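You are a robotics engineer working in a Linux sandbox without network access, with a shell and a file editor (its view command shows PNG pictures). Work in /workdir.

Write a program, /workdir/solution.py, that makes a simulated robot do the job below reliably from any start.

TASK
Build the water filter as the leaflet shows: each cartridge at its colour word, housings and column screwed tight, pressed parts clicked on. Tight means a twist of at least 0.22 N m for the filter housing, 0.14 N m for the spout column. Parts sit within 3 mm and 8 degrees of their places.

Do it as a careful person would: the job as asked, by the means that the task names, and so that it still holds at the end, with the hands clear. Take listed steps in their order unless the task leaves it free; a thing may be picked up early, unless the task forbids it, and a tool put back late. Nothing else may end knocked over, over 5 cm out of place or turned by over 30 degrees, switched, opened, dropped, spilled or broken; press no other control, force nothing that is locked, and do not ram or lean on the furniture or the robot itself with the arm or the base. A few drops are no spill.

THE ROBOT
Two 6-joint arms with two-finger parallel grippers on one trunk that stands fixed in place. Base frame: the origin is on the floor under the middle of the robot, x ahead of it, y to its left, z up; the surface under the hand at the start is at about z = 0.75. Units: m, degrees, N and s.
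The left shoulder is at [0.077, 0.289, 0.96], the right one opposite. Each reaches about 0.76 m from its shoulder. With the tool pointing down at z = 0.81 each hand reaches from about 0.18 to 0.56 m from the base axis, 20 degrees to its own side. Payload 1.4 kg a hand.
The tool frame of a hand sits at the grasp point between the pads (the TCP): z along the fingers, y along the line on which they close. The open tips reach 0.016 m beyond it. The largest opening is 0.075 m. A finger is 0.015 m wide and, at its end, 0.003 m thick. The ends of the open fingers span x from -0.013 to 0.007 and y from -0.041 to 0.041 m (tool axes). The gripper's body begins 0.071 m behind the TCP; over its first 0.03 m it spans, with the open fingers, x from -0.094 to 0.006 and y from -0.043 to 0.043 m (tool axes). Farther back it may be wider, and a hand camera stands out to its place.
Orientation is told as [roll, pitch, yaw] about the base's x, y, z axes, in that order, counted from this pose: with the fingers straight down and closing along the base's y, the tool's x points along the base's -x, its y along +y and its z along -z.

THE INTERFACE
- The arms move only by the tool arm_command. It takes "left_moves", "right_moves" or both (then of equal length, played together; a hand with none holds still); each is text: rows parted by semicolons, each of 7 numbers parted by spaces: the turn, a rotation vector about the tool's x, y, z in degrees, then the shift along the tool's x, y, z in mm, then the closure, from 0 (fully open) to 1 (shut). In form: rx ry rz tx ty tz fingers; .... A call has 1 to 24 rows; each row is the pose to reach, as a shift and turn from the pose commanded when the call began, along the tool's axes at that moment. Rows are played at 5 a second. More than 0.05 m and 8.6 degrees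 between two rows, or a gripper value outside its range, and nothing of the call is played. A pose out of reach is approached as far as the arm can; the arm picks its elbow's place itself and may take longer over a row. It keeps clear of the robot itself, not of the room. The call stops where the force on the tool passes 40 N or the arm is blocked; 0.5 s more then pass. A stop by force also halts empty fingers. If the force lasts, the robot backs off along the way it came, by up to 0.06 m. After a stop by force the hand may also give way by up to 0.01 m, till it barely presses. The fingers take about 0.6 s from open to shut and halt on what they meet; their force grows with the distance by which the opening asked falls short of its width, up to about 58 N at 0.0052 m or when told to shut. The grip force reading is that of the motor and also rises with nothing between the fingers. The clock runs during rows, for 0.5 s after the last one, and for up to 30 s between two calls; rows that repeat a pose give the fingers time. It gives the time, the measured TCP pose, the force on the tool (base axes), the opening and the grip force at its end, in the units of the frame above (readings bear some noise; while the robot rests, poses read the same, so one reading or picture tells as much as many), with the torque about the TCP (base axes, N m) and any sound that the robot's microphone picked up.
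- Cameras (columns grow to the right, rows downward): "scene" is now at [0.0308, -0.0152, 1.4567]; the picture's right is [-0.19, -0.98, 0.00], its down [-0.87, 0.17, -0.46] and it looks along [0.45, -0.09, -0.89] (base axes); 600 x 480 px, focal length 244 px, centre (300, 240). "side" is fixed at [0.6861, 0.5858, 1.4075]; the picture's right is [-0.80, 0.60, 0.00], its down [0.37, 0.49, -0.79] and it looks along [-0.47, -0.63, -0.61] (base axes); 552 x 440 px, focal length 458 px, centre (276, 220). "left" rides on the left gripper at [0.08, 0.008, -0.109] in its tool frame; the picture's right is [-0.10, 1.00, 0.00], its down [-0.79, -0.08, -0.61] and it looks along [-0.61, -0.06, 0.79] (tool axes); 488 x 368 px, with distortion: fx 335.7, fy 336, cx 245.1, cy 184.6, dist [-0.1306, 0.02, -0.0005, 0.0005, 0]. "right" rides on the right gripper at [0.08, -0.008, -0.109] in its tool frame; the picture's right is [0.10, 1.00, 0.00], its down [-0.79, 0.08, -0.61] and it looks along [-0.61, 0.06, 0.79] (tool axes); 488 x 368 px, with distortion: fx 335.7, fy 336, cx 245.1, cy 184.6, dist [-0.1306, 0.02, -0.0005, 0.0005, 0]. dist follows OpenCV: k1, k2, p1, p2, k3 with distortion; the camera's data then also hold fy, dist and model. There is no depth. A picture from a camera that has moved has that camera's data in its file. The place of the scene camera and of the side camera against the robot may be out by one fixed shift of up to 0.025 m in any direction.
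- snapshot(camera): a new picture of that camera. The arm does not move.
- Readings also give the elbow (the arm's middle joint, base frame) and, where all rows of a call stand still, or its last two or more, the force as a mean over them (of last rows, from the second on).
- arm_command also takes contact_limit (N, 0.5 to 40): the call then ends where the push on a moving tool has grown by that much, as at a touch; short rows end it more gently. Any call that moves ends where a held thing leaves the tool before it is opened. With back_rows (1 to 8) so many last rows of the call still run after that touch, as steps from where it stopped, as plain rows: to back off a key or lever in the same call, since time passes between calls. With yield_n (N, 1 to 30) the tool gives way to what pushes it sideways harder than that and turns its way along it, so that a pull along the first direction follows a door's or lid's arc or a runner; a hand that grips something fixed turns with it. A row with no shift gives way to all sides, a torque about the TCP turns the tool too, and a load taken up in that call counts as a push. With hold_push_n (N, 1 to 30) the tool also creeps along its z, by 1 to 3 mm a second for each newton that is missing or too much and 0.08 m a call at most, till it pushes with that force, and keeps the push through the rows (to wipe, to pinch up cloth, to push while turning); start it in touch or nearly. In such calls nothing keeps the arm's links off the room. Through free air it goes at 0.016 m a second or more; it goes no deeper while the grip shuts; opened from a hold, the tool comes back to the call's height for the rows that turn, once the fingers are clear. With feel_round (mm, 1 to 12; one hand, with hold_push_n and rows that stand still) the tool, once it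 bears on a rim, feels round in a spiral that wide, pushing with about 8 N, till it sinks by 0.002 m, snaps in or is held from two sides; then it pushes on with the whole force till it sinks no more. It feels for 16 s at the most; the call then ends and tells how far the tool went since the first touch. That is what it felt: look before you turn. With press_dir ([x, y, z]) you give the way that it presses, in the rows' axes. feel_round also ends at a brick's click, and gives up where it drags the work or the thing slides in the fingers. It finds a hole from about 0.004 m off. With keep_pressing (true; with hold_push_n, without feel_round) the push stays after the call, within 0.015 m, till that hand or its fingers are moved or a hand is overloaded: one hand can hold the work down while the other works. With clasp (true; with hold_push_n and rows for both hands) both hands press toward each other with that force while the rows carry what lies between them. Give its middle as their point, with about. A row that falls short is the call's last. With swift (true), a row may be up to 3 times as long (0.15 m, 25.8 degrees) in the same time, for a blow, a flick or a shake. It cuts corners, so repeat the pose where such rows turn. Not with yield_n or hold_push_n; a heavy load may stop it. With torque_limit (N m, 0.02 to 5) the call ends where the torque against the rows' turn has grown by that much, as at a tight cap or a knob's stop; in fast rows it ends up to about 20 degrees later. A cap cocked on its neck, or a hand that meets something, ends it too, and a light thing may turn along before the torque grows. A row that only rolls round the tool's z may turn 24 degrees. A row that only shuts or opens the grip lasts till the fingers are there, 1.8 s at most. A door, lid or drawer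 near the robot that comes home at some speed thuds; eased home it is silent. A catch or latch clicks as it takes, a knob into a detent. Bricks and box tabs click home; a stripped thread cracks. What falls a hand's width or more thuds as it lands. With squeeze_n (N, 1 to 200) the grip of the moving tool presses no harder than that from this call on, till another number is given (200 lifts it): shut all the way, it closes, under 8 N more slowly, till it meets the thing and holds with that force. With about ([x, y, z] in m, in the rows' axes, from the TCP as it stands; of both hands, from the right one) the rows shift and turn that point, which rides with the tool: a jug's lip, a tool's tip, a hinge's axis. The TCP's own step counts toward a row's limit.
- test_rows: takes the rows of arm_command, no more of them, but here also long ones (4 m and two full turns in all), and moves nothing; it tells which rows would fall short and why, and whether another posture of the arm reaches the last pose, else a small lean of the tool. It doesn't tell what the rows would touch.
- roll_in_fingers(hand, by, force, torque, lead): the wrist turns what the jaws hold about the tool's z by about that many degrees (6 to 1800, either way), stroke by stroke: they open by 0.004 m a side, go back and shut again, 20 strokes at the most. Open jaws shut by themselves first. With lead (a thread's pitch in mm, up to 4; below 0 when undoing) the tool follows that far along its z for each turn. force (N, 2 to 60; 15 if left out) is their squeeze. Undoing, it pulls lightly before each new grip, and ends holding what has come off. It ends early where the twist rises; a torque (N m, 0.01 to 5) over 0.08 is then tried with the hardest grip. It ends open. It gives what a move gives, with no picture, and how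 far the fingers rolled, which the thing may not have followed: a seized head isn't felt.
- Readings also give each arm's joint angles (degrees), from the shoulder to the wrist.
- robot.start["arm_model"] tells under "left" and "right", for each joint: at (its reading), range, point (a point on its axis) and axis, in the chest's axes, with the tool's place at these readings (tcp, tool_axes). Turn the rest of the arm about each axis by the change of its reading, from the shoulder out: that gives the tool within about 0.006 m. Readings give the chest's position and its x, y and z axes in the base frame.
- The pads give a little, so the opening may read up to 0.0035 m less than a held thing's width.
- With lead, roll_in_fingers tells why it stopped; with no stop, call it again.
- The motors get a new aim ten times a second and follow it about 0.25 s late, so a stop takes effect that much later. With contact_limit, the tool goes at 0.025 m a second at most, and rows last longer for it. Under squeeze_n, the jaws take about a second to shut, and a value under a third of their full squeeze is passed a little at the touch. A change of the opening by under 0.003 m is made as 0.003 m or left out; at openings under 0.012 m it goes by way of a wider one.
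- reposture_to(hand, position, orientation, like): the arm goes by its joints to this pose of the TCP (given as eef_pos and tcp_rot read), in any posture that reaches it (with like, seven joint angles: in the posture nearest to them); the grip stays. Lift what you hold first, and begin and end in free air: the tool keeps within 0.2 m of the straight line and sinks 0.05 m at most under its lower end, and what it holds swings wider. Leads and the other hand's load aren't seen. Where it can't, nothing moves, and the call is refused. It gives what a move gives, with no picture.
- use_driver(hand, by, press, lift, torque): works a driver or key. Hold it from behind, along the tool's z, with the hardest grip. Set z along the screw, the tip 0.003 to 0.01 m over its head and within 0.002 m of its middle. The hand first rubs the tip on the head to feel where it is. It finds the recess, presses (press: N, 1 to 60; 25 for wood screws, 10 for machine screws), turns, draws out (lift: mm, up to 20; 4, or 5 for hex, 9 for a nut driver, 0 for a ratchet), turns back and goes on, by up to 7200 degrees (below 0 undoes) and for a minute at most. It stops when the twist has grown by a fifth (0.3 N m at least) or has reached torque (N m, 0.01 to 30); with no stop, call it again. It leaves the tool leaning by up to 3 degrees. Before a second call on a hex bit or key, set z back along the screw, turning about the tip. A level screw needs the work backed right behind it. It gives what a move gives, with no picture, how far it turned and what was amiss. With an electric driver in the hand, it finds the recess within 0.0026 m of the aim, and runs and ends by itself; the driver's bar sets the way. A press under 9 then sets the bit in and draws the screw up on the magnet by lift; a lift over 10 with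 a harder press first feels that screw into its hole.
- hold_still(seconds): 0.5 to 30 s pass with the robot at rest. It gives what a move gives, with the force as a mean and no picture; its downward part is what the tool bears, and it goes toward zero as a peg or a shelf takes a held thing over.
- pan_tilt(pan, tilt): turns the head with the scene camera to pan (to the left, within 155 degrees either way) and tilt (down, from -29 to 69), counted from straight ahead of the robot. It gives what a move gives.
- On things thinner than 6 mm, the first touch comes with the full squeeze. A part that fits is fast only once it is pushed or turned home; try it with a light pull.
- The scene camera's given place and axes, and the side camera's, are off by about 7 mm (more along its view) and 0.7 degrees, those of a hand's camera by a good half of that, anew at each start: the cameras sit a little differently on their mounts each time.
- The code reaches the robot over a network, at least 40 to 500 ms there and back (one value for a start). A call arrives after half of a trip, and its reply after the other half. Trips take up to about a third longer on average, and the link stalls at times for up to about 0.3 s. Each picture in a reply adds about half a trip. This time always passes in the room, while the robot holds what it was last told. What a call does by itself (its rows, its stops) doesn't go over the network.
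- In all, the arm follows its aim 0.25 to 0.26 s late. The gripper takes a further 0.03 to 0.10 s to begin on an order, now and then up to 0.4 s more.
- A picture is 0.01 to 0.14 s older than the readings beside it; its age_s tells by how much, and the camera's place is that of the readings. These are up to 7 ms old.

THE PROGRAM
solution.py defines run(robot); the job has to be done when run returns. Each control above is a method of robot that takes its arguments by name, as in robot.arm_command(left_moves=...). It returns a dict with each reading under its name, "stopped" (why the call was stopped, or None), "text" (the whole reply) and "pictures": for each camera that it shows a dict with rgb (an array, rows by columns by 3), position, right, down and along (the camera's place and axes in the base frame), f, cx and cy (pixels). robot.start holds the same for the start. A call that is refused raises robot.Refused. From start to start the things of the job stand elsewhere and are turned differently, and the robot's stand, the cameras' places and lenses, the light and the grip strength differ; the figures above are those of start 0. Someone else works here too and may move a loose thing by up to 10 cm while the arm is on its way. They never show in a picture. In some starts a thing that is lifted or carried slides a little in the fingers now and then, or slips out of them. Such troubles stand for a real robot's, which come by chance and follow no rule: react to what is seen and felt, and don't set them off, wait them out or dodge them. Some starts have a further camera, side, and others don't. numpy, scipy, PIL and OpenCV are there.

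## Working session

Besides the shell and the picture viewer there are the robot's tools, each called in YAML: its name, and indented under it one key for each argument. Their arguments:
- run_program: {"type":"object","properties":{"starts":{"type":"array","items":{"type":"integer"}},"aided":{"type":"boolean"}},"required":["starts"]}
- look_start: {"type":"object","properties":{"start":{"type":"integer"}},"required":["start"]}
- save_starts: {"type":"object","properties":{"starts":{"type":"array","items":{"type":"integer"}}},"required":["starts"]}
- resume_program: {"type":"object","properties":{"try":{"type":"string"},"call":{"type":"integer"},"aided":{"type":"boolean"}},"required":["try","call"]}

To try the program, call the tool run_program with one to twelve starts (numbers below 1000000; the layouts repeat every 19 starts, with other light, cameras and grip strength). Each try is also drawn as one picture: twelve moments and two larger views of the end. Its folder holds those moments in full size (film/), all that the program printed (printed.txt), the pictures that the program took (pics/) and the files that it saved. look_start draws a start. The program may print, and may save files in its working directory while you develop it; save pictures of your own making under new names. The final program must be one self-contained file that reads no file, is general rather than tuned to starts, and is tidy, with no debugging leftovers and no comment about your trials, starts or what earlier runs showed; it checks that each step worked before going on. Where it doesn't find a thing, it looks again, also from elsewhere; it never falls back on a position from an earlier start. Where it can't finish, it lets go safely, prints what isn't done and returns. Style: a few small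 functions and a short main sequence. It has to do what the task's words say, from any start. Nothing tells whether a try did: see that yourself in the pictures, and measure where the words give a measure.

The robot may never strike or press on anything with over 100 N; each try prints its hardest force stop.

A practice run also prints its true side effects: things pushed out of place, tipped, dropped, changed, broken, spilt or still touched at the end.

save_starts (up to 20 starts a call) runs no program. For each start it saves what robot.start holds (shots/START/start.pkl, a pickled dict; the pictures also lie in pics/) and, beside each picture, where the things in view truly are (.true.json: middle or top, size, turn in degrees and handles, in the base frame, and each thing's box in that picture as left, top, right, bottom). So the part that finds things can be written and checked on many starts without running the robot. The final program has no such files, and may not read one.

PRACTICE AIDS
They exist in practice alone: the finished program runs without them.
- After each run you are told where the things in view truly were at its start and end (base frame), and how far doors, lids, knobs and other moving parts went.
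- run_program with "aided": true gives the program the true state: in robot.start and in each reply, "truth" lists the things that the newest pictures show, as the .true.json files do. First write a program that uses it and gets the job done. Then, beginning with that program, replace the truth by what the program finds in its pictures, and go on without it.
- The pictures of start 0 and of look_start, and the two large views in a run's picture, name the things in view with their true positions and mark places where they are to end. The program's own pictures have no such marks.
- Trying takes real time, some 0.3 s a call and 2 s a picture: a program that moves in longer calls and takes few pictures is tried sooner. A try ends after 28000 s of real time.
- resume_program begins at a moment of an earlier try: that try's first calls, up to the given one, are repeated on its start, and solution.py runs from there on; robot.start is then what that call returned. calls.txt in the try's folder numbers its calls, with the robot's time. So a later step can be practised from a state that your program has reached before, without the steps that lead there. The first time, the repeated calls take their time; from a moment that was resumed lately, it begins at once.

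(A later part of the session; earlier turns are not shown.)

```bash
cd /workdir && cat src/h_bench.py src/i_plan.py
```

```text
# ---------------------------------------------------------------- what stands on the table

BOX = np.array(list(itertools.product((-125, 125), (-63, 63), (0, 30)))) * MM
TRAY = TABLE + 3.7 * MM
SEEN = .2
# Places (x, y to the hand's own side), pitch and yaw from which a hand sees its half of the table.
SURVEY = ((.44, .05, 20, -90), (.34, .05, 10, -60), (.28, .15, 20, 60), (.28, .25, 20, 60), (.44, .25, 20, 90), (.52, .22, 35, 10),
          (.5, .38, 35, 0), (.34, .35, 20, 90), (.28, .35, 20, -60), (.24, .45, 10, -30), (.46, .46, 25, -45), (.24, .25, -5, 0))
# Pitches, and swings away from the arm's own heading, from which a hand looks at a point.
LOOKS = ((10, 0), (30, 0), (10, 50), (40, 30), (5, -50), (20, -35), (25, 60), (45, -25), (50, 0), (35, -50),
         (-10, 25), (0, 90), (0, -90), (-20, -30), (-25, 0))


def world():
    return np.eye(4)


def apart(A, B):
    return norm(A[:2, 3] - B[:2, 3])


def backdrop(x, y):
    """The room behind the work that the hands keep out of: for the leaflet's sloping stand and for all that is farther back."""
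    slope = [block((x + .17 + .04 * k, y - .14, TABLE), (x + .17 + .04 * k, y - .5, TABLE), .05, .022 * (k + 1)) for k in range(6)]
    return slope + [block((x + .44, -1, TABLE), (x + .44, 1, TABLE), .2, .5)]


class Thing:
    """A part, at its pose in the frame of what carries it: the table, the base or a hand."""

    def __init__(self, kind, T):
        self.kind, self.part, self.shape = kind, PARTS[kind], PARTS[kind].shape
        self.carrier, self.local, self.mounted, self.failed, self.turned = world, T, False, [], 0

    def put(self, T, carrier=None):
        self.carrier = carrier or self.carrier
        self.local = inv(self.carrier()) @ T

    def pose(self):
        return self.carrier() @ self.local

    def middle(self):
        return carry(self.pose(), UP * self.shape.height / 2)

    def top(self):
        return carry(self.pose(), self.shape.corners)[:, 2].max()

    def lies(self):
        return self.pose()[2, 2] < .5

    def under(self, T, shape):
        """Whether this thing stands under or inside that shape at the pose T."""
        return apart(self.pose(), T) < 15 * MM and self.top() < T[2, 3] + shape.height


class Bench:
    """The hands, the base and the parts: where they are, and how to see them and get by them."""

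    def __init__(self, robot):
        self.rig, self.things, self.vacant, self.phantoms, self.backdrop = Rig(), [], [], [], []
        self.hands = [Hand(robot, self.rig, side) for side in ('right', 'left')]

    def on_base(self, points):
        return (abs(carry(inv(self.rig.base()), points)[..., :2]) < BOX[-1, :2]).all(-1)

    def base_blocks(self):
        base = self.rig.base()
        deck = [block(*carry(base, [(x * MM, y * MM, DECK) for x in (-108, 108)]), 21 * MM) for y in (-42, 0, 42)]
        collars = [block(*carry(base, [hole, hole + UP * collar(hole)[0]]), collar(hole)[2], 3 * MM) for hole in HOLES]
        return deck + collars + [block(*carry(base, [PIN, PIN]), 4 * MM, 10 * MM)]

    def obstacles(self, hand):
        if not self.things:
            return [block(UP * .89, UP * .89, 2)] + self.backdrop
        blocks = [one for thing in self.things if thing is not hand.load for one in thing.shape.blocks(thing.pose())]
        return blocks + self.base_blocks() + self.backdrop + [block(UP * .762, UP * .762, 2)]

    def move(self, hand, goal):
        """Takes a hand to the goal by the lowest route that keeps clear of everything, with the other out of the way."""
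        for other in self.hands:
            if other is not hand and norm(other.pose()[:3, 3] - other.parking[:3, 3]) > .05:
                other.go(*self.route(other, other.parking))
        hand.go(*self.route(hand, goal))

    def route(self, hand, goal):
        start, balls, blocks = hand.pose(), hand.balls(), self.obstacles(hand)

        def margin(goals):
            poses = [start] + hand.path(goals)
            gaps = np.array([hand.gap(T, blocks) for T in poses])
            way = np.cumsum([0, *norm(np.diff([carry(T, balls[::9, :3])[:, :2] for T in poses], axis=0), axis=2).max(1)])
            spare = [(gaps - np.minimum(np.minimum(gaps[0] + slope * way, gaps[-1] + slope * (way[-1] - way)), most)).min() + 3 * MM
                     for slope, most in ((.3, 22 * MM), (1.5, 45 * MM))]
            wide = spare[1] / 8 if hand.load and hand.load.shape.tall else 0
            return min(spare[0], wide) - sum(not hand.reaches(T) for T in poses[1:-1]) * 4 * MM

        best = margin([goal]), [goal]
        for z in np.arange(min(start[2, 3], goal[2, 3]) + .02, 1.1, .02):
            if best[0] < 0:
                over = [hand.nearest(raised(T, z - T[2, 3])) for T in (start, goal) if z > T[2, 3] + 5 * MM]
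                goals = [*filter(hand.reaches, over), goal]
                best = max(best, (margin(goals), goals), key=lambda route: route[0])
        if best[0] < -4*MM: say('   ROUTE margin %.1f'%(best[0]*1000), [T[:3,3] for T in best[1]])
        return best[1]

    def mask(self, view, T=None, shape=None):
        """Tells a view what may hide this shape at the pose T or, with none, what may hide the base."""
        others = [thing for thing in self.things if thing.kind != 'seal'
                  and (T is None or not thing.under(raised(T, 9 * MM), shape))]
        beside_base = T is not None and carry(T, shape.corners)[:, 2].min() < TABLE + DECK - 12 * MM
        bodies = [carry(thing.pose(), body) for thing in others for body in thing.shape.bodies]
        view.mask(bodies + [carry(self.rig.base(), BOX)] * int(beside_base))

    def measure(self, view, thing, doubt, shifts=(), hidden=-1):
        """Fits a thing to a view from where it should be, and from the likeliest of these shifts away from there.
        Gives its pose and how well that suits."""
        T, shape, core = thing.pose(), thing.shape, thing.shape.core.sunk(hidden)
        self.mask(view, T, shape)
        starts = [T]
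        if len(shifts):
            scores = colour_score(view, core, T, shifts) * edge_score(view, core, T, shifts)[0]
            for _ in range(3):
                starts.append(frame(p=shifts[scores.argmax()]) @ T)
                scores[norm(shifts - shifts[scores.argmax()], axis=1) < 5 * MM] = 0
        if not shape.drums:
            starts = starts[:2] + [T @ twist([np.cos(a) / 6, np.sin(a) / 6, 0, 0, 0, 0]) for T in starts[:2] for a in range(6)]
        T, quality, seen = max((fit(view, core, thing.pose(), doubt, guess) for guess in starts), key=lambda found: found[1])
        if shape.keyed:
            T, quality, seen = fit_front(view, shape, thing.pose(), doubt, T)
        fitted(view, thing, T, quality, seen)
        return T, quality * min(seen / (.25 if len(shifts) else .1), 1)

    def see_base(self, view):
        """Fits the base: freely where its print shows that it has been pushed, else close to where it was."""
        rig, base, state = self.rig, self.rig.base(), copy.deepcopy((self.rig.x, self.rig.P))
        self.mask(view)
        rig.loosen_base(8, 4)
        seen = rig.see_base(view, (12, 5, 3, 2), base) and differ(base, rig.base(), 3, 1.2)
        if not seen:
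            rig.x, rig.P = state
            view.pose = rig.camera(view.hand)
            rig.loosen_base(1, .4)
            seen = rig.see_base(view)
        say('    base',seen,deg(inv(base)@self.rig.base())[2:5])
        return seen

    def vantages(self, hand, point):
        """Poses from which the hand's camera sees this point, as low as is safe."""
        middle = point + unit((hand.root[:3, 3] - point) * [1, 1, 0]) * min(.04, max(point[0] - .25, 0))
        blocks = self.obstacles(hand)
        for pitch, swing in LOOKS:
            R = tool(middle, pitch, hand.azimuth(middle) + swing * hand.outward)[:3, :3]
            eye, ray = R @ [.08, 0, -.109], R @ [-.35, 0, .937]
            poses = (frame(R, middle - eye + ray * (height + eye[2]) / ray[2]) for height in (.12, .15, .18, .21, .24))
            poses = (T for T in poses if not behind_trunk(T[:3, 3] + eye, point - [.025, 0, .015]) and hand.reaches(T)
                     and hand.gap(T, blocks) > 15 * MM)
            yield from itertools.islice(poses, 1)

    def find_base(self, hand):
        """Looks for the base, first where it was last seen."""
        spots = [np.array([x, y, TABLE + DECK]) for x, y in ((.47, -.09), (.36, -.05), (.55, -.1), (.45, .1), (.45, -.25))]
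        spots = [self.rig.base()[:3, 3] + UP * DECK] * 3 * self.rig.found + spots * 2
        for count in range(12):
            poses = list(self.vantages(hand, spots.pop(0)))
            if not poses:
                continue
            self.move(hand, poses[count % min(len(poses), 3)])
            view = hand.look()
            if self.things and self.see_base(view):
                return
            if self.things and count == 2:
                self.rig.loosen_base(60, 15)
            if not self.things or count >= 2:
                found, likeliest = self.rig.find_base(view)
                say('  find_base', hand.side, found, likeliest[:2,3], hand.aligned)
                if found:
                    return
                spots.insert(count % 2, likeliest[:3, 3] + UP * DECK)
        raise Mishap('the base was not found')

    def calibrate(self, hand):
        """Learns the errors of an arm by looking at the base from several sides."""
        self.find_base(hand)
        good = 0
        for T in list(self.vantages(hand, self.rig.base()[:3, 3] + UP * DECK)) * 2:
            if good < 5:
                self.move(hand, T)
                pre=inv(hand.pose())@self.rig.base()
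                good += self.rig.see_base(hand.look(), (10, 4, 2))
                say('  cal',good,hand.aligned,deg(pre@inv(inv(hand.pose())@self.rig.base())))
        if good < 3:
            raise Mishap('the base was not seen well enough')

    def survey(self, hand, jitter=0):
        """Views of the hand's half of the table."""
        views, hand.opening = [], 0
        for x, y, pitch, yaw in SURVEY:
            T = tool((x, y * hand.outward, .96), pitch, yaw * hand.outward + jitter)
            if hand.reaches(T) and hand.gap(T, self.obstacles(hand)) > 15 * MM:
                self.move(hand, T)
                views.append(hand.look())
                if not self.things:
                    self.rig.see_base(views[-1])
        return views

    def take_stock(self):
        """Finds the base, calibrates both arms on it and finds the parts."""
        views = []
        self.rig.forget()
        for hand in self.hands:
            hand.aligned, hand.opening = False, OPEN
            self.calibrate(hand)
            self.backdrop = backdrop(*self.rig.base()[:2, 3])
            views += self.survey(hand)
        self.rig.pin(lambda x: x[48:])
        for kind in PARTS:
            self.detect(views, kind)

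    def candidates(self, views, shape, middle, tiles, fallen):
        """Things of this shape that the views seem to show, with their scores. One that may have fallen is also sought
        lying, and on the base's deck."""
        bodies, base = [carry(thing.pose(), thing.shape.corners) for thing in self.things], self.rig.base()
        floors = [((*middle, TRAY if shape.drums else TRAY + 5 * MM), tiles, False), ((*base[:2, 3], TABLE + DECK), (3, 3), True)]
        for point, tiles, on_deck in floors[:1 + fallen]:
            for view in views:
                view.pose = self.rig.tool(view.hand.side, view.q) @ self.rig.mount(view.hand)
                view.mask(bodies + [carry(base, BOX)] * (not on_deck))
            for k, T in enumerate(shape.postures(point)[:None if fallen else 1]):
                shifts, scores = scan(views, shape.core, T, tiles)
                peaks = (scores == cv2.dilate(scores, np.ones((3, 3)))) & (scores > .08) & (self.on_base(point + shifts) == on_deck)
                for shift, score in zip(shifts[peaks], scores[peaks]):
                    yield score * (.8 if k else 1) * (.8 if on_deck else 1), frame(p=shift) @ T

    def detect(self, views, kind, middle=(.47, 0), tiles=(8, 15), leniency=1):
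        """Adds the things of this kind that the views show and that are missing."""
        def worth(score, thing):
            return score * .6 ** sum(norm(phantom.middle() - thing.middle()) < 15 * MM for phantom in phantoms)

        def in_the_way(other, thing):
            room = max(other.shape.radius + shape.radius - 8 * MM, 15 * MM)
            return (other.kind == kind or not other.mounted) and norm((other.middle() - thing.middle())[:2]) < room

        shape, phantoms = PARTS[kind].shape, [phantom for phantom in self.phantoms if phantom.kind == kind]
        least = .14 if kind in ('housing', 'orange cartridge', 'cap', 'knob', 'limiter') else .26
        found = [(score, Thing(kind, T)) for score, T in self.candidates(views, shape, middle, tiles, bool(phantoms))]
        for score, thing in sorted(found, key=lambda one: -worth(*one)):
            if self.missing(kind) and worth(score, thing) > least * leniency and not any(in_the_way(other, thing) for other in self.things):
                if shape.keyed:
                    thing.put(best_heading([view for view in views if view.sight(thing.middle()[None])[1][0]], shape, thing.pose()))
                thing.failed = [pose for phantom in phantoms for pose in phantom.failed]
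                self.things.append(thing)
                say('  found', kind, '%.2f'%score, (thing.middle()*1000).round(), round(np.degrees(heading(thing.pose()))), 'LYING' if thing.lies() else '')
        if self.missing(kind): say('  MISSING', kind)

    def missing(self, kind):
        return sum(thing.kind == kind for thing in self.things) < PARTS[kind].count

    @contextlib.contextmanager
    def wary_of(self, thing):
        """Meanwhile keeps the hands above wherever this thing may have got to."""
        top = [*thing.middle()[:2], TRAY + thing.shape.height]
        self.backdrop.append(block(top, top, .15))
        try:
            yield
        finally:
            self.backdrop.pop()

    def loose(self, kind):
        """The things of this kind that are yet to be mounted. With none at hand it looks for them, ever more widely."""
        def found():
            return [thing for thing in self.things if thing.kind == kind and not thing.mounted]

        for lost in [phantom for phantom in self.phantoms if phantom.kind == kind and self.missing(kind)][-1:]:
            with self.wary_of(lost):
                self.detect(self.look_round(lost.middle()), kind, lost.middle()[:2], (4, 4))
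        for jitter, leniency in (15, .9), (-15, .6):
            if not found():
                self.detect([view for hand in self.hands for view in self.survey(hand, jitter)], kind, leniency=leniency)
        if not found():
            raise Unfinished(f'no {kind} was found')
        return found()

    def nearer(self, point):
        return min(self.hands, key=lambda hand: norm(point - hand.root[:3, 3]))

    def look_round(self, point):
        """Views of the table round a point."""
        hand = self.nearer(point)
        views, hand.opening = [], 0
        for k, (x, y) in enumerate(point[:2] + [(0, 0), (.06, .06), (.06, -.06), (-.05, -.06), (-.05, .06)]):
            poses = list(self.vantages(hand, np.array([max(x, .2), y, TABLE + DECK])))
            if poses:
                self.move(hand, poses[k % len(poses)])
                views.append(hand.look())
        return views

    def lose(self, thing):
        """Forgets a thing that is not where it should be."""
        thing.put(thing.pose(), world)
        self.things.remove(thing)
        self.phantoms.append(thing)
        for hand in self.hands:
            hand.load = None if hand.load is thing else hand.load


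# ---------------------------------------------------------------- choosing how to hold a part

# The tool's pose in the part's frame, the height of the fingertips there, the part's width, and what speaks against it.
Grip = namedtuple('Grip', 'frame level width cost')
Plan = namedtuple('Plan', 'cost hand grip poses')
PITCHES = -27, -20, -15, -10, 0, 10, 20, 27, 34, 41, 48, 55, 62
ROOM = 17 * MM


def pitch_cost(pitch):
    return ((pitch - 18) / 20) ** 2


def pad_height(pitch):
    """How many millimetres the middle of the pads is above the fingertips."""
    return 6 * np.cos(rad(pitch)) + 6.5 * abs(np.sin(rad(pitch)))


def wall_grip(radius, level, pitch, turn, cost=0):
    """A grip on the wall of a ring, at the ring's +y side."""
    side = 1 if abs(turn) < 90 else -1
    T = flat(0, 0, 0, rad(turn)) @ tool((0, side * radius * MM, level * MM), pitch) @ frame(p=(-pitch / 7 * MM, 0, -16 * MM))
    return Grip(T, level * MM, 4.3 * MM, pitch_cost(pitch) + cost)


@functools.cache
def grips(kind):
    part, found = PARTS[kind], []
    for (rank, level), pitch, turn in itertools.product(enumerate(part.levels), PITCHES, part.turns):
        if kind == 'seal':
            found.append(wall_grip(WALL, level, pitch, turn))
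            continue
        height = level + pad_height(pitch)
        width = 2 * next(radius for _, high, radius, _ in part.shape.drums if high > level * MM)
        cost = pitch_cost(pitch) + rank * (4 if kind == 'housing' else 1) + (np.sin(rad(turn)) / .35) ** 2
        found.append(Grip(tool(UP * height * MM, pitch, turn) @ frame(p=(0, 0, -10 * MM)), level * MM, width, cost))
    return found


@functools.cache
def lying_grips(kind, righting=False):
    """Grips on a lying part: all, or those from over its top end, with which it can be stood up."""
    shape, found = PARTS[kind].shape, []
    along, pose = .58 * shape.height, shape.postures((0, 0, 0))[1]
    width = 2 * next(radius for _, high, radius, _ in shape.drums if high > along)
    for pitch, turn in itertools.product((-36, -31, *PITCHES[:-1]), (0, 180)):
        height = max(shape.radius - 2 * MM, pad_height(pitch) * MM)
        T = inv(pose) @ tool((along - shape.height / 2, 0, height), pitch, turn) @ frame(p=(0, 0, -10 * MM))
        found.append(Grip(T, along - 9 * MM, width, pitch_cost(pitch) / 4))
    return [grip for grip in found if not righting or grip.frame[2, 2] < -.4]


class Site:
    """A pose at which a thing is gripped or let go, and what stands round it. The hand has to reach it from above,
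    with the thing at least as high as rise, turned by each of the swings and pushing with this force. A round thing
    may have any heading. Seals lie on rails that run from front to back, and the fingers have to miss those."""

    def __init__(self, bench, thing, T, rise=0, swings=(0,), force=0, keyed=False):
        self.thing, self.T, self.rise, self.swings, self.force, self.known = thing, T, rise, swings, force, {}
        self.keyed = keyed or thing.shape.keyed or T[2, 2] < .5
        self.on_rails = thing.kind == 'seal' and not bench.on_base(T[:3, 3])
        others = [other for other in bench.things if other is not thing and not other.under(T, thing.shape)]
        self.beside = [one for other in others for one in other.shape.blocks(other.pose())] + bench.backdrop
        self.below = [block(UP * TABLE, UP * TRAY, 2)]
        (self.below if bench.on_base(T[:3, 3]) else self.beside).extend(bench.base_blocks())

    def cost(self, hand, grip, T):
        low = T @ grip.frame
        high = above(low, max(self.rise, clear_of(self.thing, grip)))
        q, width = [hand.joints(low), hand.joints(high)], min(grip.width + ROOM, OPEN)
        room = min(hand.room(one, width) for one in np.linspace(*q, 4)) / MM
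        if room <= -5 or low[1, 3] * hand.outward < -.25:
            return np.inf
        balls, wrist, q = gripper_balls(round(width, 3)), wrist_balls(q[0]), np.degrees(q)
        gap = min(clearance(low, balls, self.beside), clearance(low, balls[54:], self.below), clearance(hand.root, wrist, self.beside)) / MM
        limit = np.minimum(q - np.degrees(LOW), np.degrees(HIGH) - q).min()
        failed = sum(np.exp(-(norm(low - pose) / .3) ** 2 - (apart(low, pose) / .03) ** 2) for pose in self.thing.failed)
        sight = np.linspace([*carry(high, hand.mount[:3, 3]), 0], [*carry(T, UP * self.thing.shape.height / 2), 8 * MM], 6)
        hidden = 2.5 if behind_trunk(sight[0, :3], T[:3, 3] - [self.thing.shape.radius, 0, 0]) else min(-clearance(world(), sight, self.beside) / (8 * MM), 1.5)
        rails = self.on_rails * 4 * (abs(low[1, 1]) - .3)
        weak = 9 * (self.force > 0 and hand.room(hand.pressing(low, inv(grip.frame), self.force), grip.width) <= 0)
        faults = ((15 - gap) / 4, 7 - gap, (10 - room) / 4, -room, (-41 - q[0, 2]) / 5, (-48 - q[1, 2]) / 2.5, (8 - limit) / 3,
                  abs(q[0, 4]) / 50, abs(q[0, 5]) / 80, hidden, weak, rails)
        return (np.maximum(faults, 0) ** 2).sum() + 8 * failed if gap > 0 else np.inf

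    def turned(self, grip, yaw):
        """The thing's pose with which the tool has this heading."""
        angle = rad(yaw) - heading(self.T @ grip.frame)
        return self.T @ flat(0, 0, 0, angle) if self.thing.kind == 'seal' else swivelled(self.T, angle)

    def best(self, hand, grip):
        """The least cost of this grip here, and the thing's pose for it."""
        if (hand, id(grip)) not in self.known:
            yaws = 15 * (round(hand.azimuth(self.T[:3, 3]) / 15) + np.arange(-6, 7))
            rolls = (0, -17, 17) if self.T[2, 2] < .5 and self.thing.shape.tall else (0,)
            poses = [self.T @ flat(0, 0, 0, rad(roll)) for roll in rolls] if self.keyed else [self.turned(grip, yaw) for yaw in yaws]
            costs = np.array([self.cost(hand, grip, T) for T in poses] + [np.inf] * len(self.swings))
            costs = np.max([np.roll(costs, k) for k in self.swings], 0)
            self.known[hand, id(grip)] = costs.min(), poses[costs.argmin()]
        return self.known[hand, id(grip)]


def clear_of(thing, grip):
    """How far the hand has to rise for its fingers to be well clear of the thing."""
    return thing.shape.height - grip.level + 20 * MM


def plan(bench, choices, *sites):
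    """The hand and the grip that serve best at all these sites."""
    best = Plan(np.inf, None, None, None)
    for grip, hand in itertools.product(sorted(choices, key=lambda grip: grip.cost), bench.hands):
        cost, poses = grip.cost, []
        for site in sites:
            if cost < best.cost:
                more, T = site.best(hand, grip)
                cost, poses = cost + more, poses + [T]
        if cost < best.cost:
            best = Plan(cost, hand, grip, poses)
    return best


def plan_transfer(bench, thing, target):
    """The best plan to take a thing to the target or, where no one grip will do, to a free spot on the way.
    Also tells which of these it is. A thing that lies is first stood up, or laid where it can be stood up."""
    def onward(spot):
        if spot.T[2, 2] < .5:
            return plan(bench, lying_grips(thing.kind, righting=True), spot).cost + 25
        return plan(bench, grips(thing.kind), spot, target).cost

    source, choices = Site(bench, thing, thing.pose()), (lying_grips if thing.lies() else grips)(thing.kind)
    best = plan(bench, [] if thing.lies() else choices, source, target)
    total, direct = best.cost, True
    for T in free_spots(bench, thing):
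        if total > 14 and (thing.lies() or apart(T, thing.pose()) > 30 * MM) and thing.kind != 'spout':
            spot = Site(bench, thing, T)
            first = plan(bench, choices, source, spot)
            cost = first.cost + 6 + (onward(spot) if first.cost + 6 < total else 0)
            if cost < total:
                best, total, direct = first, cost, False
    return total, best, direct


def free_spots(bench, thing):
    """Poses at which a thing can be put down: where others stood before, and on the base's deck. One that lies may be
    laid again, and need not be brought quite upright, as it then drops onto its foot."""
    shape, points = thing.shape, bench.vacant + [carry(bench.rig.base(), (x * MM, -38 * MM, DECK)) for x in (-90, 0, 75)]
    blocks = [one for other in bench.things if other is not thing for one in other.shape.blocks(other.pose())] + bench.base_blocks()[3:]
    poses = [flat(*point, rad(degrees)) for point in points if clearance(frame(p=point), np.array([[0, 0, 0, shape.radius]]), blocks) > 3 * MM
             for degrees in range(0, 360, 45 if shape.keyed else 360)]
    if not thing.lies():
        return poses
    rod = np.linspace([0, 0, 0, shape.radius], [0, 0, shape.height, shape.radius], 6)
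    return ([T @ frame(turn(1, rad(side * (4 if shape.tall else 14)))) for T in poses for side in (-1, 1)]
            + [T for point in bench.vacant for T in shape.postures(point)[1::5 if shape.tall else 1]
               if clearance(T, rod, blocks + bench.base_blocks()) > 5 * MM])


def plan_strokes(bench, thing):
    """The hand, the grip, the thing's pose at the start and the angle of the longest stroke that turns it."""
    site, best = Site(bench, thing, thing.pose()), (-np.inf,)
    for hand, grip in itertools.product(bench.hands, grips(thing.kind)):
        poses = [site.turned(grip, hand.azimuth(site.T[:3, 3]) + yaw) for yaw in range(90, -91, -10)]
        costs = [site.cost(hand, grip, T) for T in poses]
        for first, last in itertools.combinations(range(len(poses)), 2):
            worth = 6 * np.log(min(last - first, 14)) - max(costs[first:last + 1]) / 2 - grip.cost / 4 + grip.level / (10 * MM)
            if worth > best[0] and last - first <= 14:
                best = worth, hand, grip, poses[first], 10 * (last - first)
    if len(best) == 1:
        raise Mishap(f'there is no room to turn the {thing.kind}')
    return best[1:]
```

```bash
cd /workdir && cat src/c_view.py src/dev.py; cat b.sh; cat x1.py; cat sm.sh
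```

```text
# ---------------------------------------------------------------- pictures

class View:
    """A hand camera's picture, the pose it was taken from and, for each pixel, how far out nothing is in the way."""

    def __init__(self, picture, pose):
        self.rgb = cv2.GaussianBlur(picture['rgb'].astype(np.float32), (0, 0), .6)
        self.grey = np.log(self.rgb.mean(2) + 15)
        self.focal, self.centre = ([float(picture[key]) for key in keys] for keys in (('f', 'fy'), ('cx', 'cy')))
        self.lens = [float(k) for k in picture['dist'][:2]]
        self.pose, self.maps, self.gripper = pose, {}, []
        self.mask()

    def project(self, points, T=np.eye(4), shifts=None):
        """Pixels of points that are given in the frame T; with shifts of that frame, a row for each."""
        seen = np.moveaxis(carry(inv(self.pose) @ T, points), -1, 0)
        if shifts is not None:
            seen = np.add(seen[:, None], (shifts @ self.pose[:3, :3]).T[..., None], dtype=np.float32)
        x, y = np.clip(seen[:2] / np.maximum(seen[2], MM), -3, 3)
        r2 = x * x + y * y
        bulge = 1 + r2 * (self.lens[0] + self.lens[1] * r2)
        return np.stack([v * bulge * f + c for v, f, c in zip((x, y), self.focal, self.centre)], -1)

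    def range(self, points):
        return np.hypot(points[..., 0] - self.pose[0, 3], points[..., 1] - self.pose[1, 3])

    def mask(self, bodies=()):
        """Takes the gripper and these convex bodies, given by their corners, as all that is in the way."""
        self.free = np.full(self.grey.shape, 9, np.float32)
        covers = [(self.range(corners).min() + 2 * MM, self.project(corners)) for corners in bodies
                  if carry(inv(self.pose), corners)[:, 2].min() > .01]
        for reach, pixels in sorted(covers, key=lambda cover: -cover[0]) + [(0, pixels) for pixels in self.gripper]:
            hull = cv2.convexHull(pixels.round().astype(np.int32))
            cv2.fillConvexPoly(self.free, hull, float(reach))
            cv2.polylines(self.free, [hull], True, float(reach), 6)

    def sight(self, points, T=np.eye(4), shifts=None):
        """Pixels of these points, and which of them are in sight."""
        pixels = self.project(points, T, shifts)
        places = carry(T, points) if shifts is None else (T[:3, 3] + shifts)[:, None]
        free = sample(self.free, pixels, cv2.INTER_NEAREST, cv2.BORDER_CONSTANT) > self.range(places)
        return pixels, free & ~behind_trunk(self.pose[:3, 3], places)

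    def normals(self, outline, T):
        """The way out across each point of an outline, in the picture."""
        points, along, outward, _ = outline
        pixels = self.project(points, T)
        normal = unit(self.project(points + along * 1e-4, T) - pixels)[:, ::-1] * [1, -1]
        return normal * np.sign(((self.project(points + outward * 1e-4, T) - pixels) * normal).sum(1, keepdims=True))

    def lettering(self, T, half, step):
        """The fine detail round the origin of T's plane, seen square on, and where that is in sight."""
        u, v = np.meshgrid(*(np.arange(-round(h / step), round(h / step) + 1) * step for h in half))
        pixels, seen = self.sight(np.dstack([u, v, 0 * u]), T)
        patch = sample(self.grey, pixels)
        return patch - cv2.GaussianBlur(patch, (0, 0), 3 * MM / step), seen

    def edges(self, outline, T, reach):
        """Seeks each point of an outline across its edge. Gives the pixel, the normal there and the contrast."""
        (pixels, seen), normal, cue = self.sight(outline[0], T), self.normals(outline, T), outline[3]
        steps = np.arange(-reach - 1, reach + 1.1, .25)
        profile = sample(self.rgb, pixels[:, None] + steps[:, None] * normal[:, None], cv2.INTER_CUBIC)
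        change = (profile[:, 6:] - profile[:, :-6]) / (profile.mean((1, 2), keepdims=True) + 15)
        rise = np.where(cue.any(1)[:, None], (change * cue[:, None]).sum(2), norm(change, axis=2))
        best = (rise * (1 - .3 * (steps[3:-3] / reach) ** 2)).argmax(1)
        rows = np.arange(len(best))
        for _ in range(3):
            best = np.clip(best, 1, rise.shape[1] - 2)
            best += np.stack([rise[rows, best + k] for k in (-1, 0, 1)]).argmax(0) - 1
        found = pixels + steps[best + 3, None] * normal
        inside = (best > 0) & (best < rise.shape[1] - 1)
        return found, normal, np.where(seen, np.maximum(rise[rows, best], 0) * inside, np.nan)


def sample(image, pixels, mode=cv2.INTER_LINEAR, border=cv2.BORDER_REPLICATE):
    grid = np.asarray(pixels, np.float32).reshape(-1, pixels.shape[-2], 2)
    return cv2.remap(image, grid, None, mode, borderMode=border).reshape(pixels.shape[:-1] + image.shape[2:])


def circle(centre, radius, cue, count=36):
    """Outline of a level circle: points, tangents, outward directions and the change of colour going outward."""
    angle = np.arange(count) * 2 * np.pi / count
    out = np.c_[np.cos(angle), np.sin(angle), 0 * angle]
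    return centre + radius * out, out[:, [1, 0, 2]] * [-1, 1, 0], out, np.ones((count, 3)) * cue


def join(outlines):
    return tuple(np.vstack(column) for column in zip(*outlines))


def adjust(view, T, doubt, match, reaches, guess=None):
    """Fits the pose T of a thing to what match() finds of it in the picture, within the covariance doubt.
    Gives the twist that corrects T, its covariance and the last misses in pixels."""
    x, prior = untwist(inv(T) @ (T if guess is None else guess)), inv(doubt)
    for reach in reaches:
        points, pixels, normals, weights = match(T @ twist(x), reach)

        def miss(x):
            return ((view.project(points, T @ twist(x)) - pixels) * normals).sum(1)

        for scale in np.linspace(max(reach / 2, .5), max(reach / 6, .5), 4):
            misses = miss(x)
            J = np.array([(miss(x + d * 1e-6) - misses) / 1e-6 for d in np.eye(6)])
            weighted = J * weights / (scale ** 2 + misses ** 2)
            left = inv(prior + weighted @ J.T)
            x = x - left @ (prior @ x + weighted @ misses)
    return x, left, miss(x)


def edge_matches(view, outline, T, reach):
    pixels, normals, contrast = view.edges(outline, T, reach)
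    good = contrast > .05
    return outline[0][good], pixels[good], normals[good], np.minimum(contrast[good] / .3, 1) * .5


def peak(scores):
    """Height and place, finer than a cell, of the highest score."""
    y, x = np.unravel_index(scores[1:-1, 1:-1].argmax(), np.subtract(scores.shape, 2))
    near = scores[y:y + 3, x:x + 3]
    shift = [(a - c) / min(2 * (a + c - 2 * b), -1e-6) for a, b, c in (near[1], near[:, 1])]
    return near[1, 1], np.array([x + 1, y + 1]) + np.clip(shift, -1, 1)


def read_labels(view, base, reach):
    """The place and the pixel of each word that is read within reach of its place on the base."""
    found = []
    for place, word in zip(LABELS, WORDS):
        rows, columns = word.shape
        patch, seen = view.lettering(base @ frame(p=place), np.array([columns - 1, rows - 1]) * MM / 8 + reach, MM / 4)
        score, at = peak(cv2.matchTemplate(patch, word, cv2.TM_CCOEFF_NORMED))
        x, y = at.round().astype(int)
        if score > (.65 if reach > 6 * MM else .72) and seen[y:y + rows, x:x + columns][6:-6, 6:-6].mean() > .9:
            shift = (at - np.subtract(patch.shape, (rows, columns))[::-1] / 2) * MM / 4
            found.append((place, view.project(place + [*shift, 0], base)))
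    return found


def seek_base(view, headings):
    """Searches a whole picture for the collars and the print of the base. Gives the best score and pose."""
    ray = view.pose[:3, :3] @ unit(np.array([0, -.15, 1]))
    middle = view.pose[:3, 3] + ray * (TABLE + DECK - view.pose[2, 3]) / min(ray[2], -.4)
    grain = np.random.default_rng(0).normal(0, .012, (501, 501)).astype(np.float32)

    def spun(image, degrees):
        return cv2.warpAffine(image, cv2.getRotationMatrix2D((250, 250), degrees, 1), image.shape)

    def likeness(patch, template):
        template = cv2.GaussianBlur(template.astype(np.float32), (0, 0), .8)
        scores = cv2.matchTemplate(patch + grain, template - cv2.GaussianBlur(template, (0, 0), 3), cv2.TM_CCOEFF_NORMED)
        scores = np.pad(np.maximum(scores - .25, 0), [(n // 2, (n - 1) // 2) for n in template.shape])
        return cv2.GaussianBlur(cv2.dilate(scores, np.ones((9, 9))), (0, 0), 3)

    deck, rims = (np.multiply(*view.lettering(flat(*middle[:2], TABLE + z), (.25, .25), MM)) for z in (DECK, .043))
    radius = norm(np.mgrid[-27:28, -27:28], axis=0)
    socket = likeness(rims, np.interp(radius, (19.5, 20.5, 22.5, 23.5), (0, 1, 1, .5)))
    port = likeness(rims, np.interp(radius[14:-14, 14:-14], (6.5, 7.5, 10, 11), (0, 1, 1, .6)))
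    words = [np.pad(cv2.resize(word, None, fx=.25, fy=.25, interpolation=cv2.INTER_AREA), 3) for word in WORDS]
    best = (-1, None)
    for degrees in headings:
        maps = [likeness(spun(deck, degrees), word) * share for word, share in zip(words, (1, 1, 1, .5, .5))]
        maps += [spun(socket, degrees)] * 3 + [spun(port, degrees)] * 2
        total = sum(cv2.warpAffine(m, np.c_[np.eye(2), -place[:2] / MM], m.shape)
                    for m, place in zip(maps, [*LABELS, *HOLES]))
        score, at = peak(total)
        if score > best[0]:
            best = score, flat(*middle[:2], TABLE, rad(degrees)) @ flat(*(at - 250) * MM, 0)
    return best



import resource,pickle,time,traceback
np.set_printoptions(precision=1,suppress=True,linewidth=200)
LOG=[];_out=open('dev.txt','w');TIGHT=lambda *a:None;ONLY=None;STOP=None;BLOB=None;SPY=[]
def say(*a): print(*a,file=_out,flush=True)
def deg(T): x=untwist(T);return np.r_[np.degrees(x[:3]),x[3:]*1000].round(1)
def about(T):
    yaw=np.arctan2(T[1,1],T[0,1])-np.pi/2;z=turn(2,-yaw)@T[:3,2]
    return 'p%d y%d'%(round(np.degrees(np.arctan2(z[0],-z[2]))),round((np.degrees(yaw)+180)%360-180))
def extra(r):
    return {k:str(v)[:90] for k,v in r.items() if not(k.startswith(('left_','right_','chest','head','stopped')) or k in('text','time_s','truth','pictures') or 'allow a turn' in k or 'so far' in k)}
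class Spy:
    def __init__(s,robot): s.r=robot;s.start=robot.start;s.Refused=robot.Refused;s.n=0;s.last=robot.start;s.truth=robot.start.get('truth',[]);SPY.append(s)
    def __getattr__(s,name):
        def call(**k):
            s.n+=1;r=getattr(s.r,name)(**k);s.truth=r.get('truth',s.truth)
            if name=='snapshot': s.pic=r['pictures'][k['camera']]
            else:
                s.last=r;o={a:b for a,b in k.items() if not a.endswith('_moves')}
                LOG.append(('call',s.n,name,k,{a:b for a,b in r.items() if a not in('pictures','truth','text')}))
                if (r.get('stopped') and 'torque grew' not in r['stopped']) or extra(r): say('   #%d %.0fs'%(s.n,r['time_s']),o or '',(r.get('stopped') or '')[:90],extra(r) or '')
            return r
        return call
_look=Hand.look;_rgb=open('rgb.bin','wb')
def look(h):
    v=_look(h);v.n=h.robot.n;p=dict(h.robot.pic);rgb=p.pop('rgb');p['at']=_rgb.tell(),rgb.shape;_rgb.write(np.ascontiguousarray(rgb).tobytes());_rgb.flush();v.rec=dict(pic=p,q=h.q.copy(),mount=h.mount,x=h.rig.x.copy(),P=h.rig.P.copy(),width=h.width,truth=h.robot.truth,fits=[],things=[(t.kind,t.pose(),t.mounted) for t in BENCH[0].things])
    LOG.append(('snap',h.robot.n,h.side,v.rec));return v
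Hand.look=look
def fitted(view,thing,T,quality,seen):
    view.rec['fits'].append((thing.kind,thing.pose(),T,quality,view.pose.copy()))
    say('    #%d fit'%view.n,thing.kind[:9],'held' if view.hand.load is thing else '','q %.2f seen %.2f'%(quality,seen),deg(inv(thing.pose())@T)[:3],((T-thing.pose())[:3,3]*1000).round(1),'z %.1f'%(T[2,3]*1000))
def TRUE(name,p):
    c=[t for t in SPY[0].truth if name in t['name']]
    return min(c,key=lambda t:norm(np.array(t['centre'][:2])-p[:2])) if c else {}
def SEALS(thing): t=TRUE('seal',thing.pose()[:3,3]);return t and (t['tilt'],t['foot_top_z'])
VN={}
def VAR(hand,name,options):
    VN[name]=VN.get(name,int(abs(SPY[0].start['left_eef_pos'][0]*1e4+SPY[0].start['right_eef_pos'][1]*1e4)))+1;o=options[VN[name]%len(options)];say('    VAR',name,o);return o
BENCH=[];_init=Bench.__init__
def init(b,robot): _init(b,robot);BENCH.append(b)
Bench.__init__=init
HK=('asked','way','read','q','opening','trusted','aligned','aim','mount','width')
def mark(b,steps):
    n=SPY[0].n;car=lambda t:'base' if t.carrier==b.rig.base else 'world'
    th=lambda L:[(t.kind,car(t),t.local,t.mounted) for t in L]
    LOG.append(('mark',n,dict(x=b.rig.x.copy(),P=b.rig.P.copy(),hands=[{k:copy.deepcopy(getattr(h,k)) for k in HK} for h in b.hands],things=th(b.things),vacant=list(b.vacant),left=len(steps))))
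    say('MARK',n,'t=%.0f'%SPY[0].last['time_s'],'step',19-len(steps) if not ONLY else 0,steps[0][0],'cpu %.0f'%time.process_time())
    if STOP and 19-len(steps)>=STOP: raise Unfinished('dev stop')
def restore(b,d):
    b.rig.x,b.rig.P,b.rig.found=d['x'].copy(),d['P'].copy(),True;b.vacant=list(d['vacant']);b.things=[]
    for h,s in zip(b.hands,d['hands']): vars(h).update(s)
    for kind,car,local,mounted in d['things']:
        t=Thing(kind,local);t.carrier=b.rig.base if car=='base' else world;t.mounted=mounted;b.things.append(t)
_run=run
def run(robot):
    global leaflet
    spy=Spy(robot)
    if BLOB:
        spy.n,d,start=pickle.loads(zlib.decompress(base64.b85decode(BLOB)));spy.start=spy.last=start;_leaflet=leaflet
        Bench.take_stock=lambda b:restore(b,d);leaflet=lambda rig:_leaflet(rig)[-d['left']:]
    elif ONLY:
        _leaflet=leaflet;leaflet=lambda rig:[_leaflet(rig)[k-1] for k in ONLY]
    if not BLOB: LOG.append(('start',{k:v for k,v in robot.start.items() if k.startswith(('left_','right_','time'))}|{'pictures':{s:{k:v for k,v in robot.start['pictures'][s].items() if k!='rgb'} for s in('left','right')}}))
    try: _run(spy)
    except Exception: say(traceback.format_exc());print('EXC')
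    say('END',spy.n,'t=%.0f'%spy.last['time_s'],'cpu %.0f'%time.process_time(),'rss',resource.getrusage(0).ru_maxrss//1000)
    if BLOB: LOG.append(('start',start))
    pickle.dump(LOG,open('log.pkl','wb'))
#!/bin/bash
cd /workdir; cat src/[a-z]_*.py src/dev.py "$@" > solution.py; python3 -m py_compile solution.py
_lf=leaflet
def leaflet(rig):
    L=_lf(rig);return [L[k-1] for k in ([4,5,6,7,8,9] if rig.x[48]<.37 else [16,18])]
#!/bin/bash
for d in runs/$1_*; do echo "$(basename $d | cut -d_ -f2) $(tail -1 $d/dev.txt | cut -c1-40) $(awk '/^MARK/{k=$5} /MISHAP|SLID|NOT THERE|MISSING|Traceback|ROUTE|turn back|LYING|leant|stopped in/{print k": "substr($0,3,75)}' $d/dev.txt | sed 's/#[0-9]* [0-9]*s//; s/  */ /g' | uniq -c | sed 's/^ *1 //; s/^ *//' | head -12 | tr '\n' '|')"; done
```

```bash
cd /workdir && ls runs | tail -14; for d in runs/035_*; do echo == $d; awk '/^MARK.*spout/{p=1} p' $d/dev.txt | cut -c1-170 | head -40; done | head -150
```

```text
034_start210
034_start211
035_start201
035_start203
035_start204
035_start206
035_start208
035_start211
035_start220
035_start222
035_start223
035_start225
035_start239
035_start244
== runs/035_start201
== runs/035_start203
MARK 150 t=315 step 18 spout cpu 52
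  plan spout [ 492. -488.  754.] 0.2 right direct p20 y0 p20 y0 level 46
    #152 fit spout  q 0.49 seen 0.70 [ 0.   0.  -0.3] [ 3.2 -2.4 -0.2] z 753.5
    #155 fit spout  q 0.63 seen 0.95 [-0.   0.  -0.1] [-1.7 -0.4  1.3] z 755.0
   at grasp [-0.3  0.1 -0.1 -0.8  0.6  1.8]
   width 7.7 of 8.2
   lag 3.6
    #158 fit spout held q 0.65 seen 0.70 [-0.1  0.3  0.2] [-0.   0.1  0.7] z 787.5
    #158 fit spout held q 0.63 seen 0.69 [-0.2  0.2  0.2] [-0.9  0.1  1.7] z 788.5
    #160 fit spout held q 0.51 seen 0.70 [0.1 0.5 0.4] [ 0.2  0.2 -0.1] z 863.3
    #160 fit spout held q 0.48 seen 0.71 [-0.2  0.5  0.3] [-0.6  0.3  0.8] z 864.2
    base True [ 0.1 -1.3  0. ]
    #160 fit column  q 0.54 seen 0.40 [-0.4  0.1  0. ] [-1.6 -0.2 -0.4] z 779.6
     offset [0. 0.]
     peck tries 2 miss [ 0.5 -0. ] depth 4.9
    pushed [ 0.1  0.   0.1  0.3 -0.6  0.3]
    push 7 [0, 0] -1.0  [0.0, -0.9, 7.1] [-0.01, 0.01, -0.03]
    push 10 [0, 0] -1.8  [0.9, 0.6, 11.2] [-0.05, 0.03, -0.04]
   #168 348s   {'heard': 'snap'}
    push 14 [0, 0] -3.9 snap [-1.8, -0.7, 13.8] [-0.1, 0.05, -0.02]
    eased [-0.1  0.6 -0.1 -0.7  0.7 -0.5]
    base True [-0.1  1.   0.3]
    #173 fit spout  q 0.52 seen 0.65 [0.  0.2 4.3] [-0.2  0.3 -0.9] z 839.1
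END 175 t=359 cpu 57 rss 270
== runs/035_start204
MARK 139 t=341 step 18 spout cpu 55
  plan spout [ 462. -442.  754.] 0.3 right direct p20 y0 p20 y0 level 46
    #141 fit spout  q 0.68 seen 0.76 [0.2 0.  0.1] [1.3 1.2 0.9] z 754.6
    #144 fit spout  q 0.59 seen 0.92 [ 0.1  0.1 -0. ] [-1.  -0.2  2. ] z 755.7
   at grasp [-0.2  0.1 -0.2 -1.1 -0.1  1. ]
   width 7.7 of 8.2
   lag 0.5
    #147 fit spout held q 0.66 seen 0.71 [-0.8  0.7 -0.1] [-0.3  0.6  1.1] z 790.7
    #147 fit spout held q 0.58 seen 0.72 [-0.5  2.  -0. ] [ 1.9  0.6 -0.5] z 789.1
    #149 fit spout held q 0.52 seen 0.69 [-0.3 -0.1 -0. ] [-0.9  0.3  0.8] z 862.7
    #149 fit spout held q 0.52 seen 0.67 [-0.6 -0.8  0. ] [-3.   0.5  2.9] z 864.8
    base True [ 0.1 -1.4  0.2]
    #149 fit column  q 0.43 seen 0.44 [-0.4  0.  -0. ] [-0.3 -0.7 -0.4] z 779.6
     offset [0. 0.]
     peck tries 1 miss [-0.1 -0.2] depth 2.1
     offset [1.7 0. ]
     peck tries 2 miss [-0.4  0.2] depth 0.3
     offset [-1.7  0. ]
     peck tries 2 miss [-0.3 -0.7] depth 3.9
    pushed [ 0.1  0.3  0.1 -1.  -0.8  0.9]
    push 7 [0, 0] -0.3  [-2.8, -2.3, 7.5] [0.0, 0.0, 0.04]
    push 10 [0, 0] -1.1  [0.3, -0.7, 13.3] [-0.01, 0.03, 0.02]
   #164 393s   {'heard': 'snap'}
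    push 14 [0, 0] -2.6 snap [1.1, 0.7, 16.7] [0.09, 0.09, -0.01]
    eased [-0.   0.2  0.1 -0.8 -1.3  0.7]
    base True [ 0.1 -0.4  0.2]
    #169 fit spout  q 0.43 seen 0.75 [ 0.8 -0.   5.7] [ 0.5 -0.5 -0.7] z 839.3
   #173 412s {'swift': False, 'torque_limit': 0.3}  {'heard': 'pop'}
    turn back 5.7 0.01 0.0077
    base True [-0.1  0.3  0.1]
    #177 fit spout  q 0.39 seen 0.73 [ 0.2  0.  -3. ] [-0.8  0.1 -1.2] z 838.8
END 179 t=424 cpu 60 rss 270
== runs/035_start206
MARK 140 t=348 step 18 spout cpu 56
  plan spout [ 412. -440.  754.] 0.3 right direct p20 y0 p20 y1 level 46
    #142 fit spout  q 0.57 seen 0.65 [ 0.2  0.  -1. ] [1.3 1.8 0.6] z 754.3
    #145 fit spout  q 0.60 seen 0.95 [0.1 0.1 0.8] [-3.8  0.1  4.5] z 758.2
   at grasp [ 0.1 -0.2  0.1 -0.5  0.  -0.1]
   width 7.8 of 8.2
   lag -0.2
    #149 fit spout held q 0.59 seen 0.65 [ 0.5 -0.1  0.4] [-1.3 -0.3  2.3] z 795.6
    #149 fit spout held q 0.60 seen 0.63 [ 0.4 -0.2  0.4] [-1.8 -0.2  2.7] z 796.1
    #151 fit spout held q 0.63 seen 0.59 [ 0.  -0.5  0.8] [ 0.   0.3 -0.3] z 863.9
    #151 fit spout held q 0.64 seen 0.59 [ 0.1 -1.1  0.8] [-0.4  0.4 -0.3] z 863.9
    base True [ 0.2 -1.5 -0.1]
    #151 fit column  q 0.42 seen 0.43 [-0.3  0.1  0. ] [-0.9 -0.2 -0.2] z 779.8
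     offset [0. 0.]
     peck tries 2 miss [0.9 0.6] depth -1.5
     offset [-1.7  0. ]
     peck tries 1 miss [ 0.1 -0.7] depth 9.4
    pushed [-0.1  0.1 -0.  -0.3 -0.5  0.8]
    push 7 [0, 0] -0.6  [-1.3, -1.0, 8.6] [-0.02, 0.06, -0.01]
    push 10 [0, 0] -1.7  [-1.4, -0.4, 11.6] [-0.01, 0.03, -0.03]
   #162 394s   {'heard': 'snap'}
    push 14 [0, 0] -3.3 snap [0.2, -1.0, 14.6] [-0.09, 0.19, 0.0]
    eased [-0.   0.2 -0.2 -1.3 -0.   0.3]
    base True [-0.   0.5  0.6]
    #167 fit spout  q 0.46 seen 0.67 [-0.4  0.5 -1.6] [-0.7  0.5 -0.1] z 839.9
END 169 t=408 cpu 61 rss 270
== runs/035_start208
MARK 142 t=311 step 18 spout cpu 53
  plan spout [ 438. -542.  754.] 0.3 right direct p20 y0 p20 y0 level 46
    #144 fit spout  q 0.45 seen 0.65 [-0.1  0.  -0.5] [ 0.3 -0.4  1.6] z 755.3
    #147 fit spout  q 0.63 seen 0.97 [-0.2 -0.  -0.4] [-2.8 -0.1  3. ] z 756.7
   at grasp [-0.2  0.3  0.1  1.6  0.2  4.2]
   width 7.8 of 8.2
   lag 4.3
    #151 fit spout held q 0.63 seen 0.63 [-0.3  0.9 -0.7] [-0.7  0.6  2.8] z 790.0
    #151 fit spout held q 0.61 seen 0.60 [-0.1  1.4 -0.5] [-0.2  0.5  2.8] z 790.0
    #153 fit spout held q 0.64 seen 0.62 [-0.1  0.2 -0.2] [ 0.7  0.  -0.8] z 865.1
    #153 fit spout held q 0.63 seen 0.63 [-0.1  0.4 -0.4] [ 1.5 -0.  -1.5] z 864.4
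    base True [ 0.  -0.4  0. ]
    #153 fit column  q 0.47 seen 0.56 [-0.1  0.   0. ] [-0.4 -0.2  0.2] z 780.2
     offset [0. 0.]
     peck tries 1 miss [-0.3  0.3] depth -3.1
     offset [-3.4  0. ]
     peck tries 2 miss [0.5 0.7] depth 9.3
    pushed [ 0.3  0.1  0.2 -0.3 -0.8  0.9]
    push 7 [0, 0] 0.0  [-0.6, 0.4, 7.6] [-0.03, -0.04, -0.02]
    push 10 [0, 0] -0.6  [0.3, 0.5, 11.5] [0.02, -0.03, 0.01]
    push 14 [0, 0] -1.3  [-0.2, -0.9, 15.6] [-0.01, -0.11, -0.01]
   #165 351s   {'heard': 'snap'}
    push 18 [0, 0] -2.6 snap [0.9, -1.3, 20.1] [0.11, 0.02, 0.01]
    eased [ 0.3  0.3  0.  -1.  -0.6 -0. ]
    base True [ 0.  -0.5  0.3]
    #170 fit spout  q 0.52 seen 0.76 [-0.5  0.  -0.8] [-1.5  0.3 -0.6] z 839.4
END 172 t=363 cpu 58 rss 272
== runs/035_start211
MARK 142 t=347 step 18 spout cpu 55
  plan spout [ 462. -542.  754.] 0.3 right direct p20 y0 p20 y0 level 46
    #144 fit spout  q 0.57 seen 0.65 [-0.1  0.  -0.8] [ 3.5 -1.7  0.4] z 754.1
    #147 fit spout  q 0.63 seen 0.92 [-0.1  0.1  0.9] [-1.9  0.   2.2] z 755.9
   at grasp [ 0.1 -0.1  1.   0.9 -0.1  2.9]
   width 7.7 of 8.2
   lag 3.3
    #150 fit spout held q 0.63 seen 0.65 [-0.7  0.9 -0.1] [-0.3  0.3  1.2] z 788.8
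    #150 fit spout held q 0.64 seen 0.65 [-0.8  1.1 -0.2] [-0.2  0.3  1.3] z 788.8
    #152 fit spout held q 0.48 seen 0.65 [-0.3 -0.3  0.3] [-1.9  0.5  1.6] z 867.0
    #152 fit spout held q 0.53 seen 0.64 [-0.4 -0.6  0.2] [-2.3  0.4  2.1] z 867.4
    base True [-0.  -0.1 -0.1]
    #152 fit column  q 0.44 seen 0.51 [-0.2  0.1  0. ] [-1.6 -0.2 -0.4] z 779.6
     offset [0. 0.]
     peck tries 2 miss [0.6 0.1] depth -4.1
     offset [-3.4  0. ]
     peck tries 3 miss [-0.5  0.7] depth 5.9
    pushed [-0.   0.3 -0.1 -2.2 -1.   0.4]
    push 7 [0, 0] -0.4  [0.4, -0.8, 8.7] [0.02, 0.02, 0.0]
    push 10 [0, 0] -1.0  [-1.3, 0.1, 11.3] [0.0, -0.04, 0.0]
   #165 396s   {'heard': 'snap'}
    push 14 [0, 0] -2.4 snap [0.6, -0.5, 15.3] [0.12, 0.0, 0.02]
    eased [-0.   0.3 -0.2 -2.7  0.2 -0.1]
    base True [-0.3  1.4  0.9]
    #170 fit spout  q 0.48 seen 0.66 [-0.2  0.3  4.6] [-0.2  0.4 -0.6] z 839.4
END 172 t=410 cpu 60 rss 274
== runs/035_start220
== runs/035_start222
MARK 159 t=324 step 18 spout cpu 53
  plan spout [ 490. -488.  754.] 0.2 right direct p20 y0 p20 y0 level 46
    #161 fit spout  q 0.49 seen 0.62 [-0.   0.   0.1] [ 0.6 -7.2 -1.1] z 752.6
    #164 fit spout  q 0.38 seen 0.92 [ 0.4 -0.2 -2.3] [2.6 1.8 1.4] z 755.1
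   at grasp [-0.7  0.1 -2.2  1.5 -2.8 -0.6]
   width 7.8 of 8.2
   lag 2.2
```

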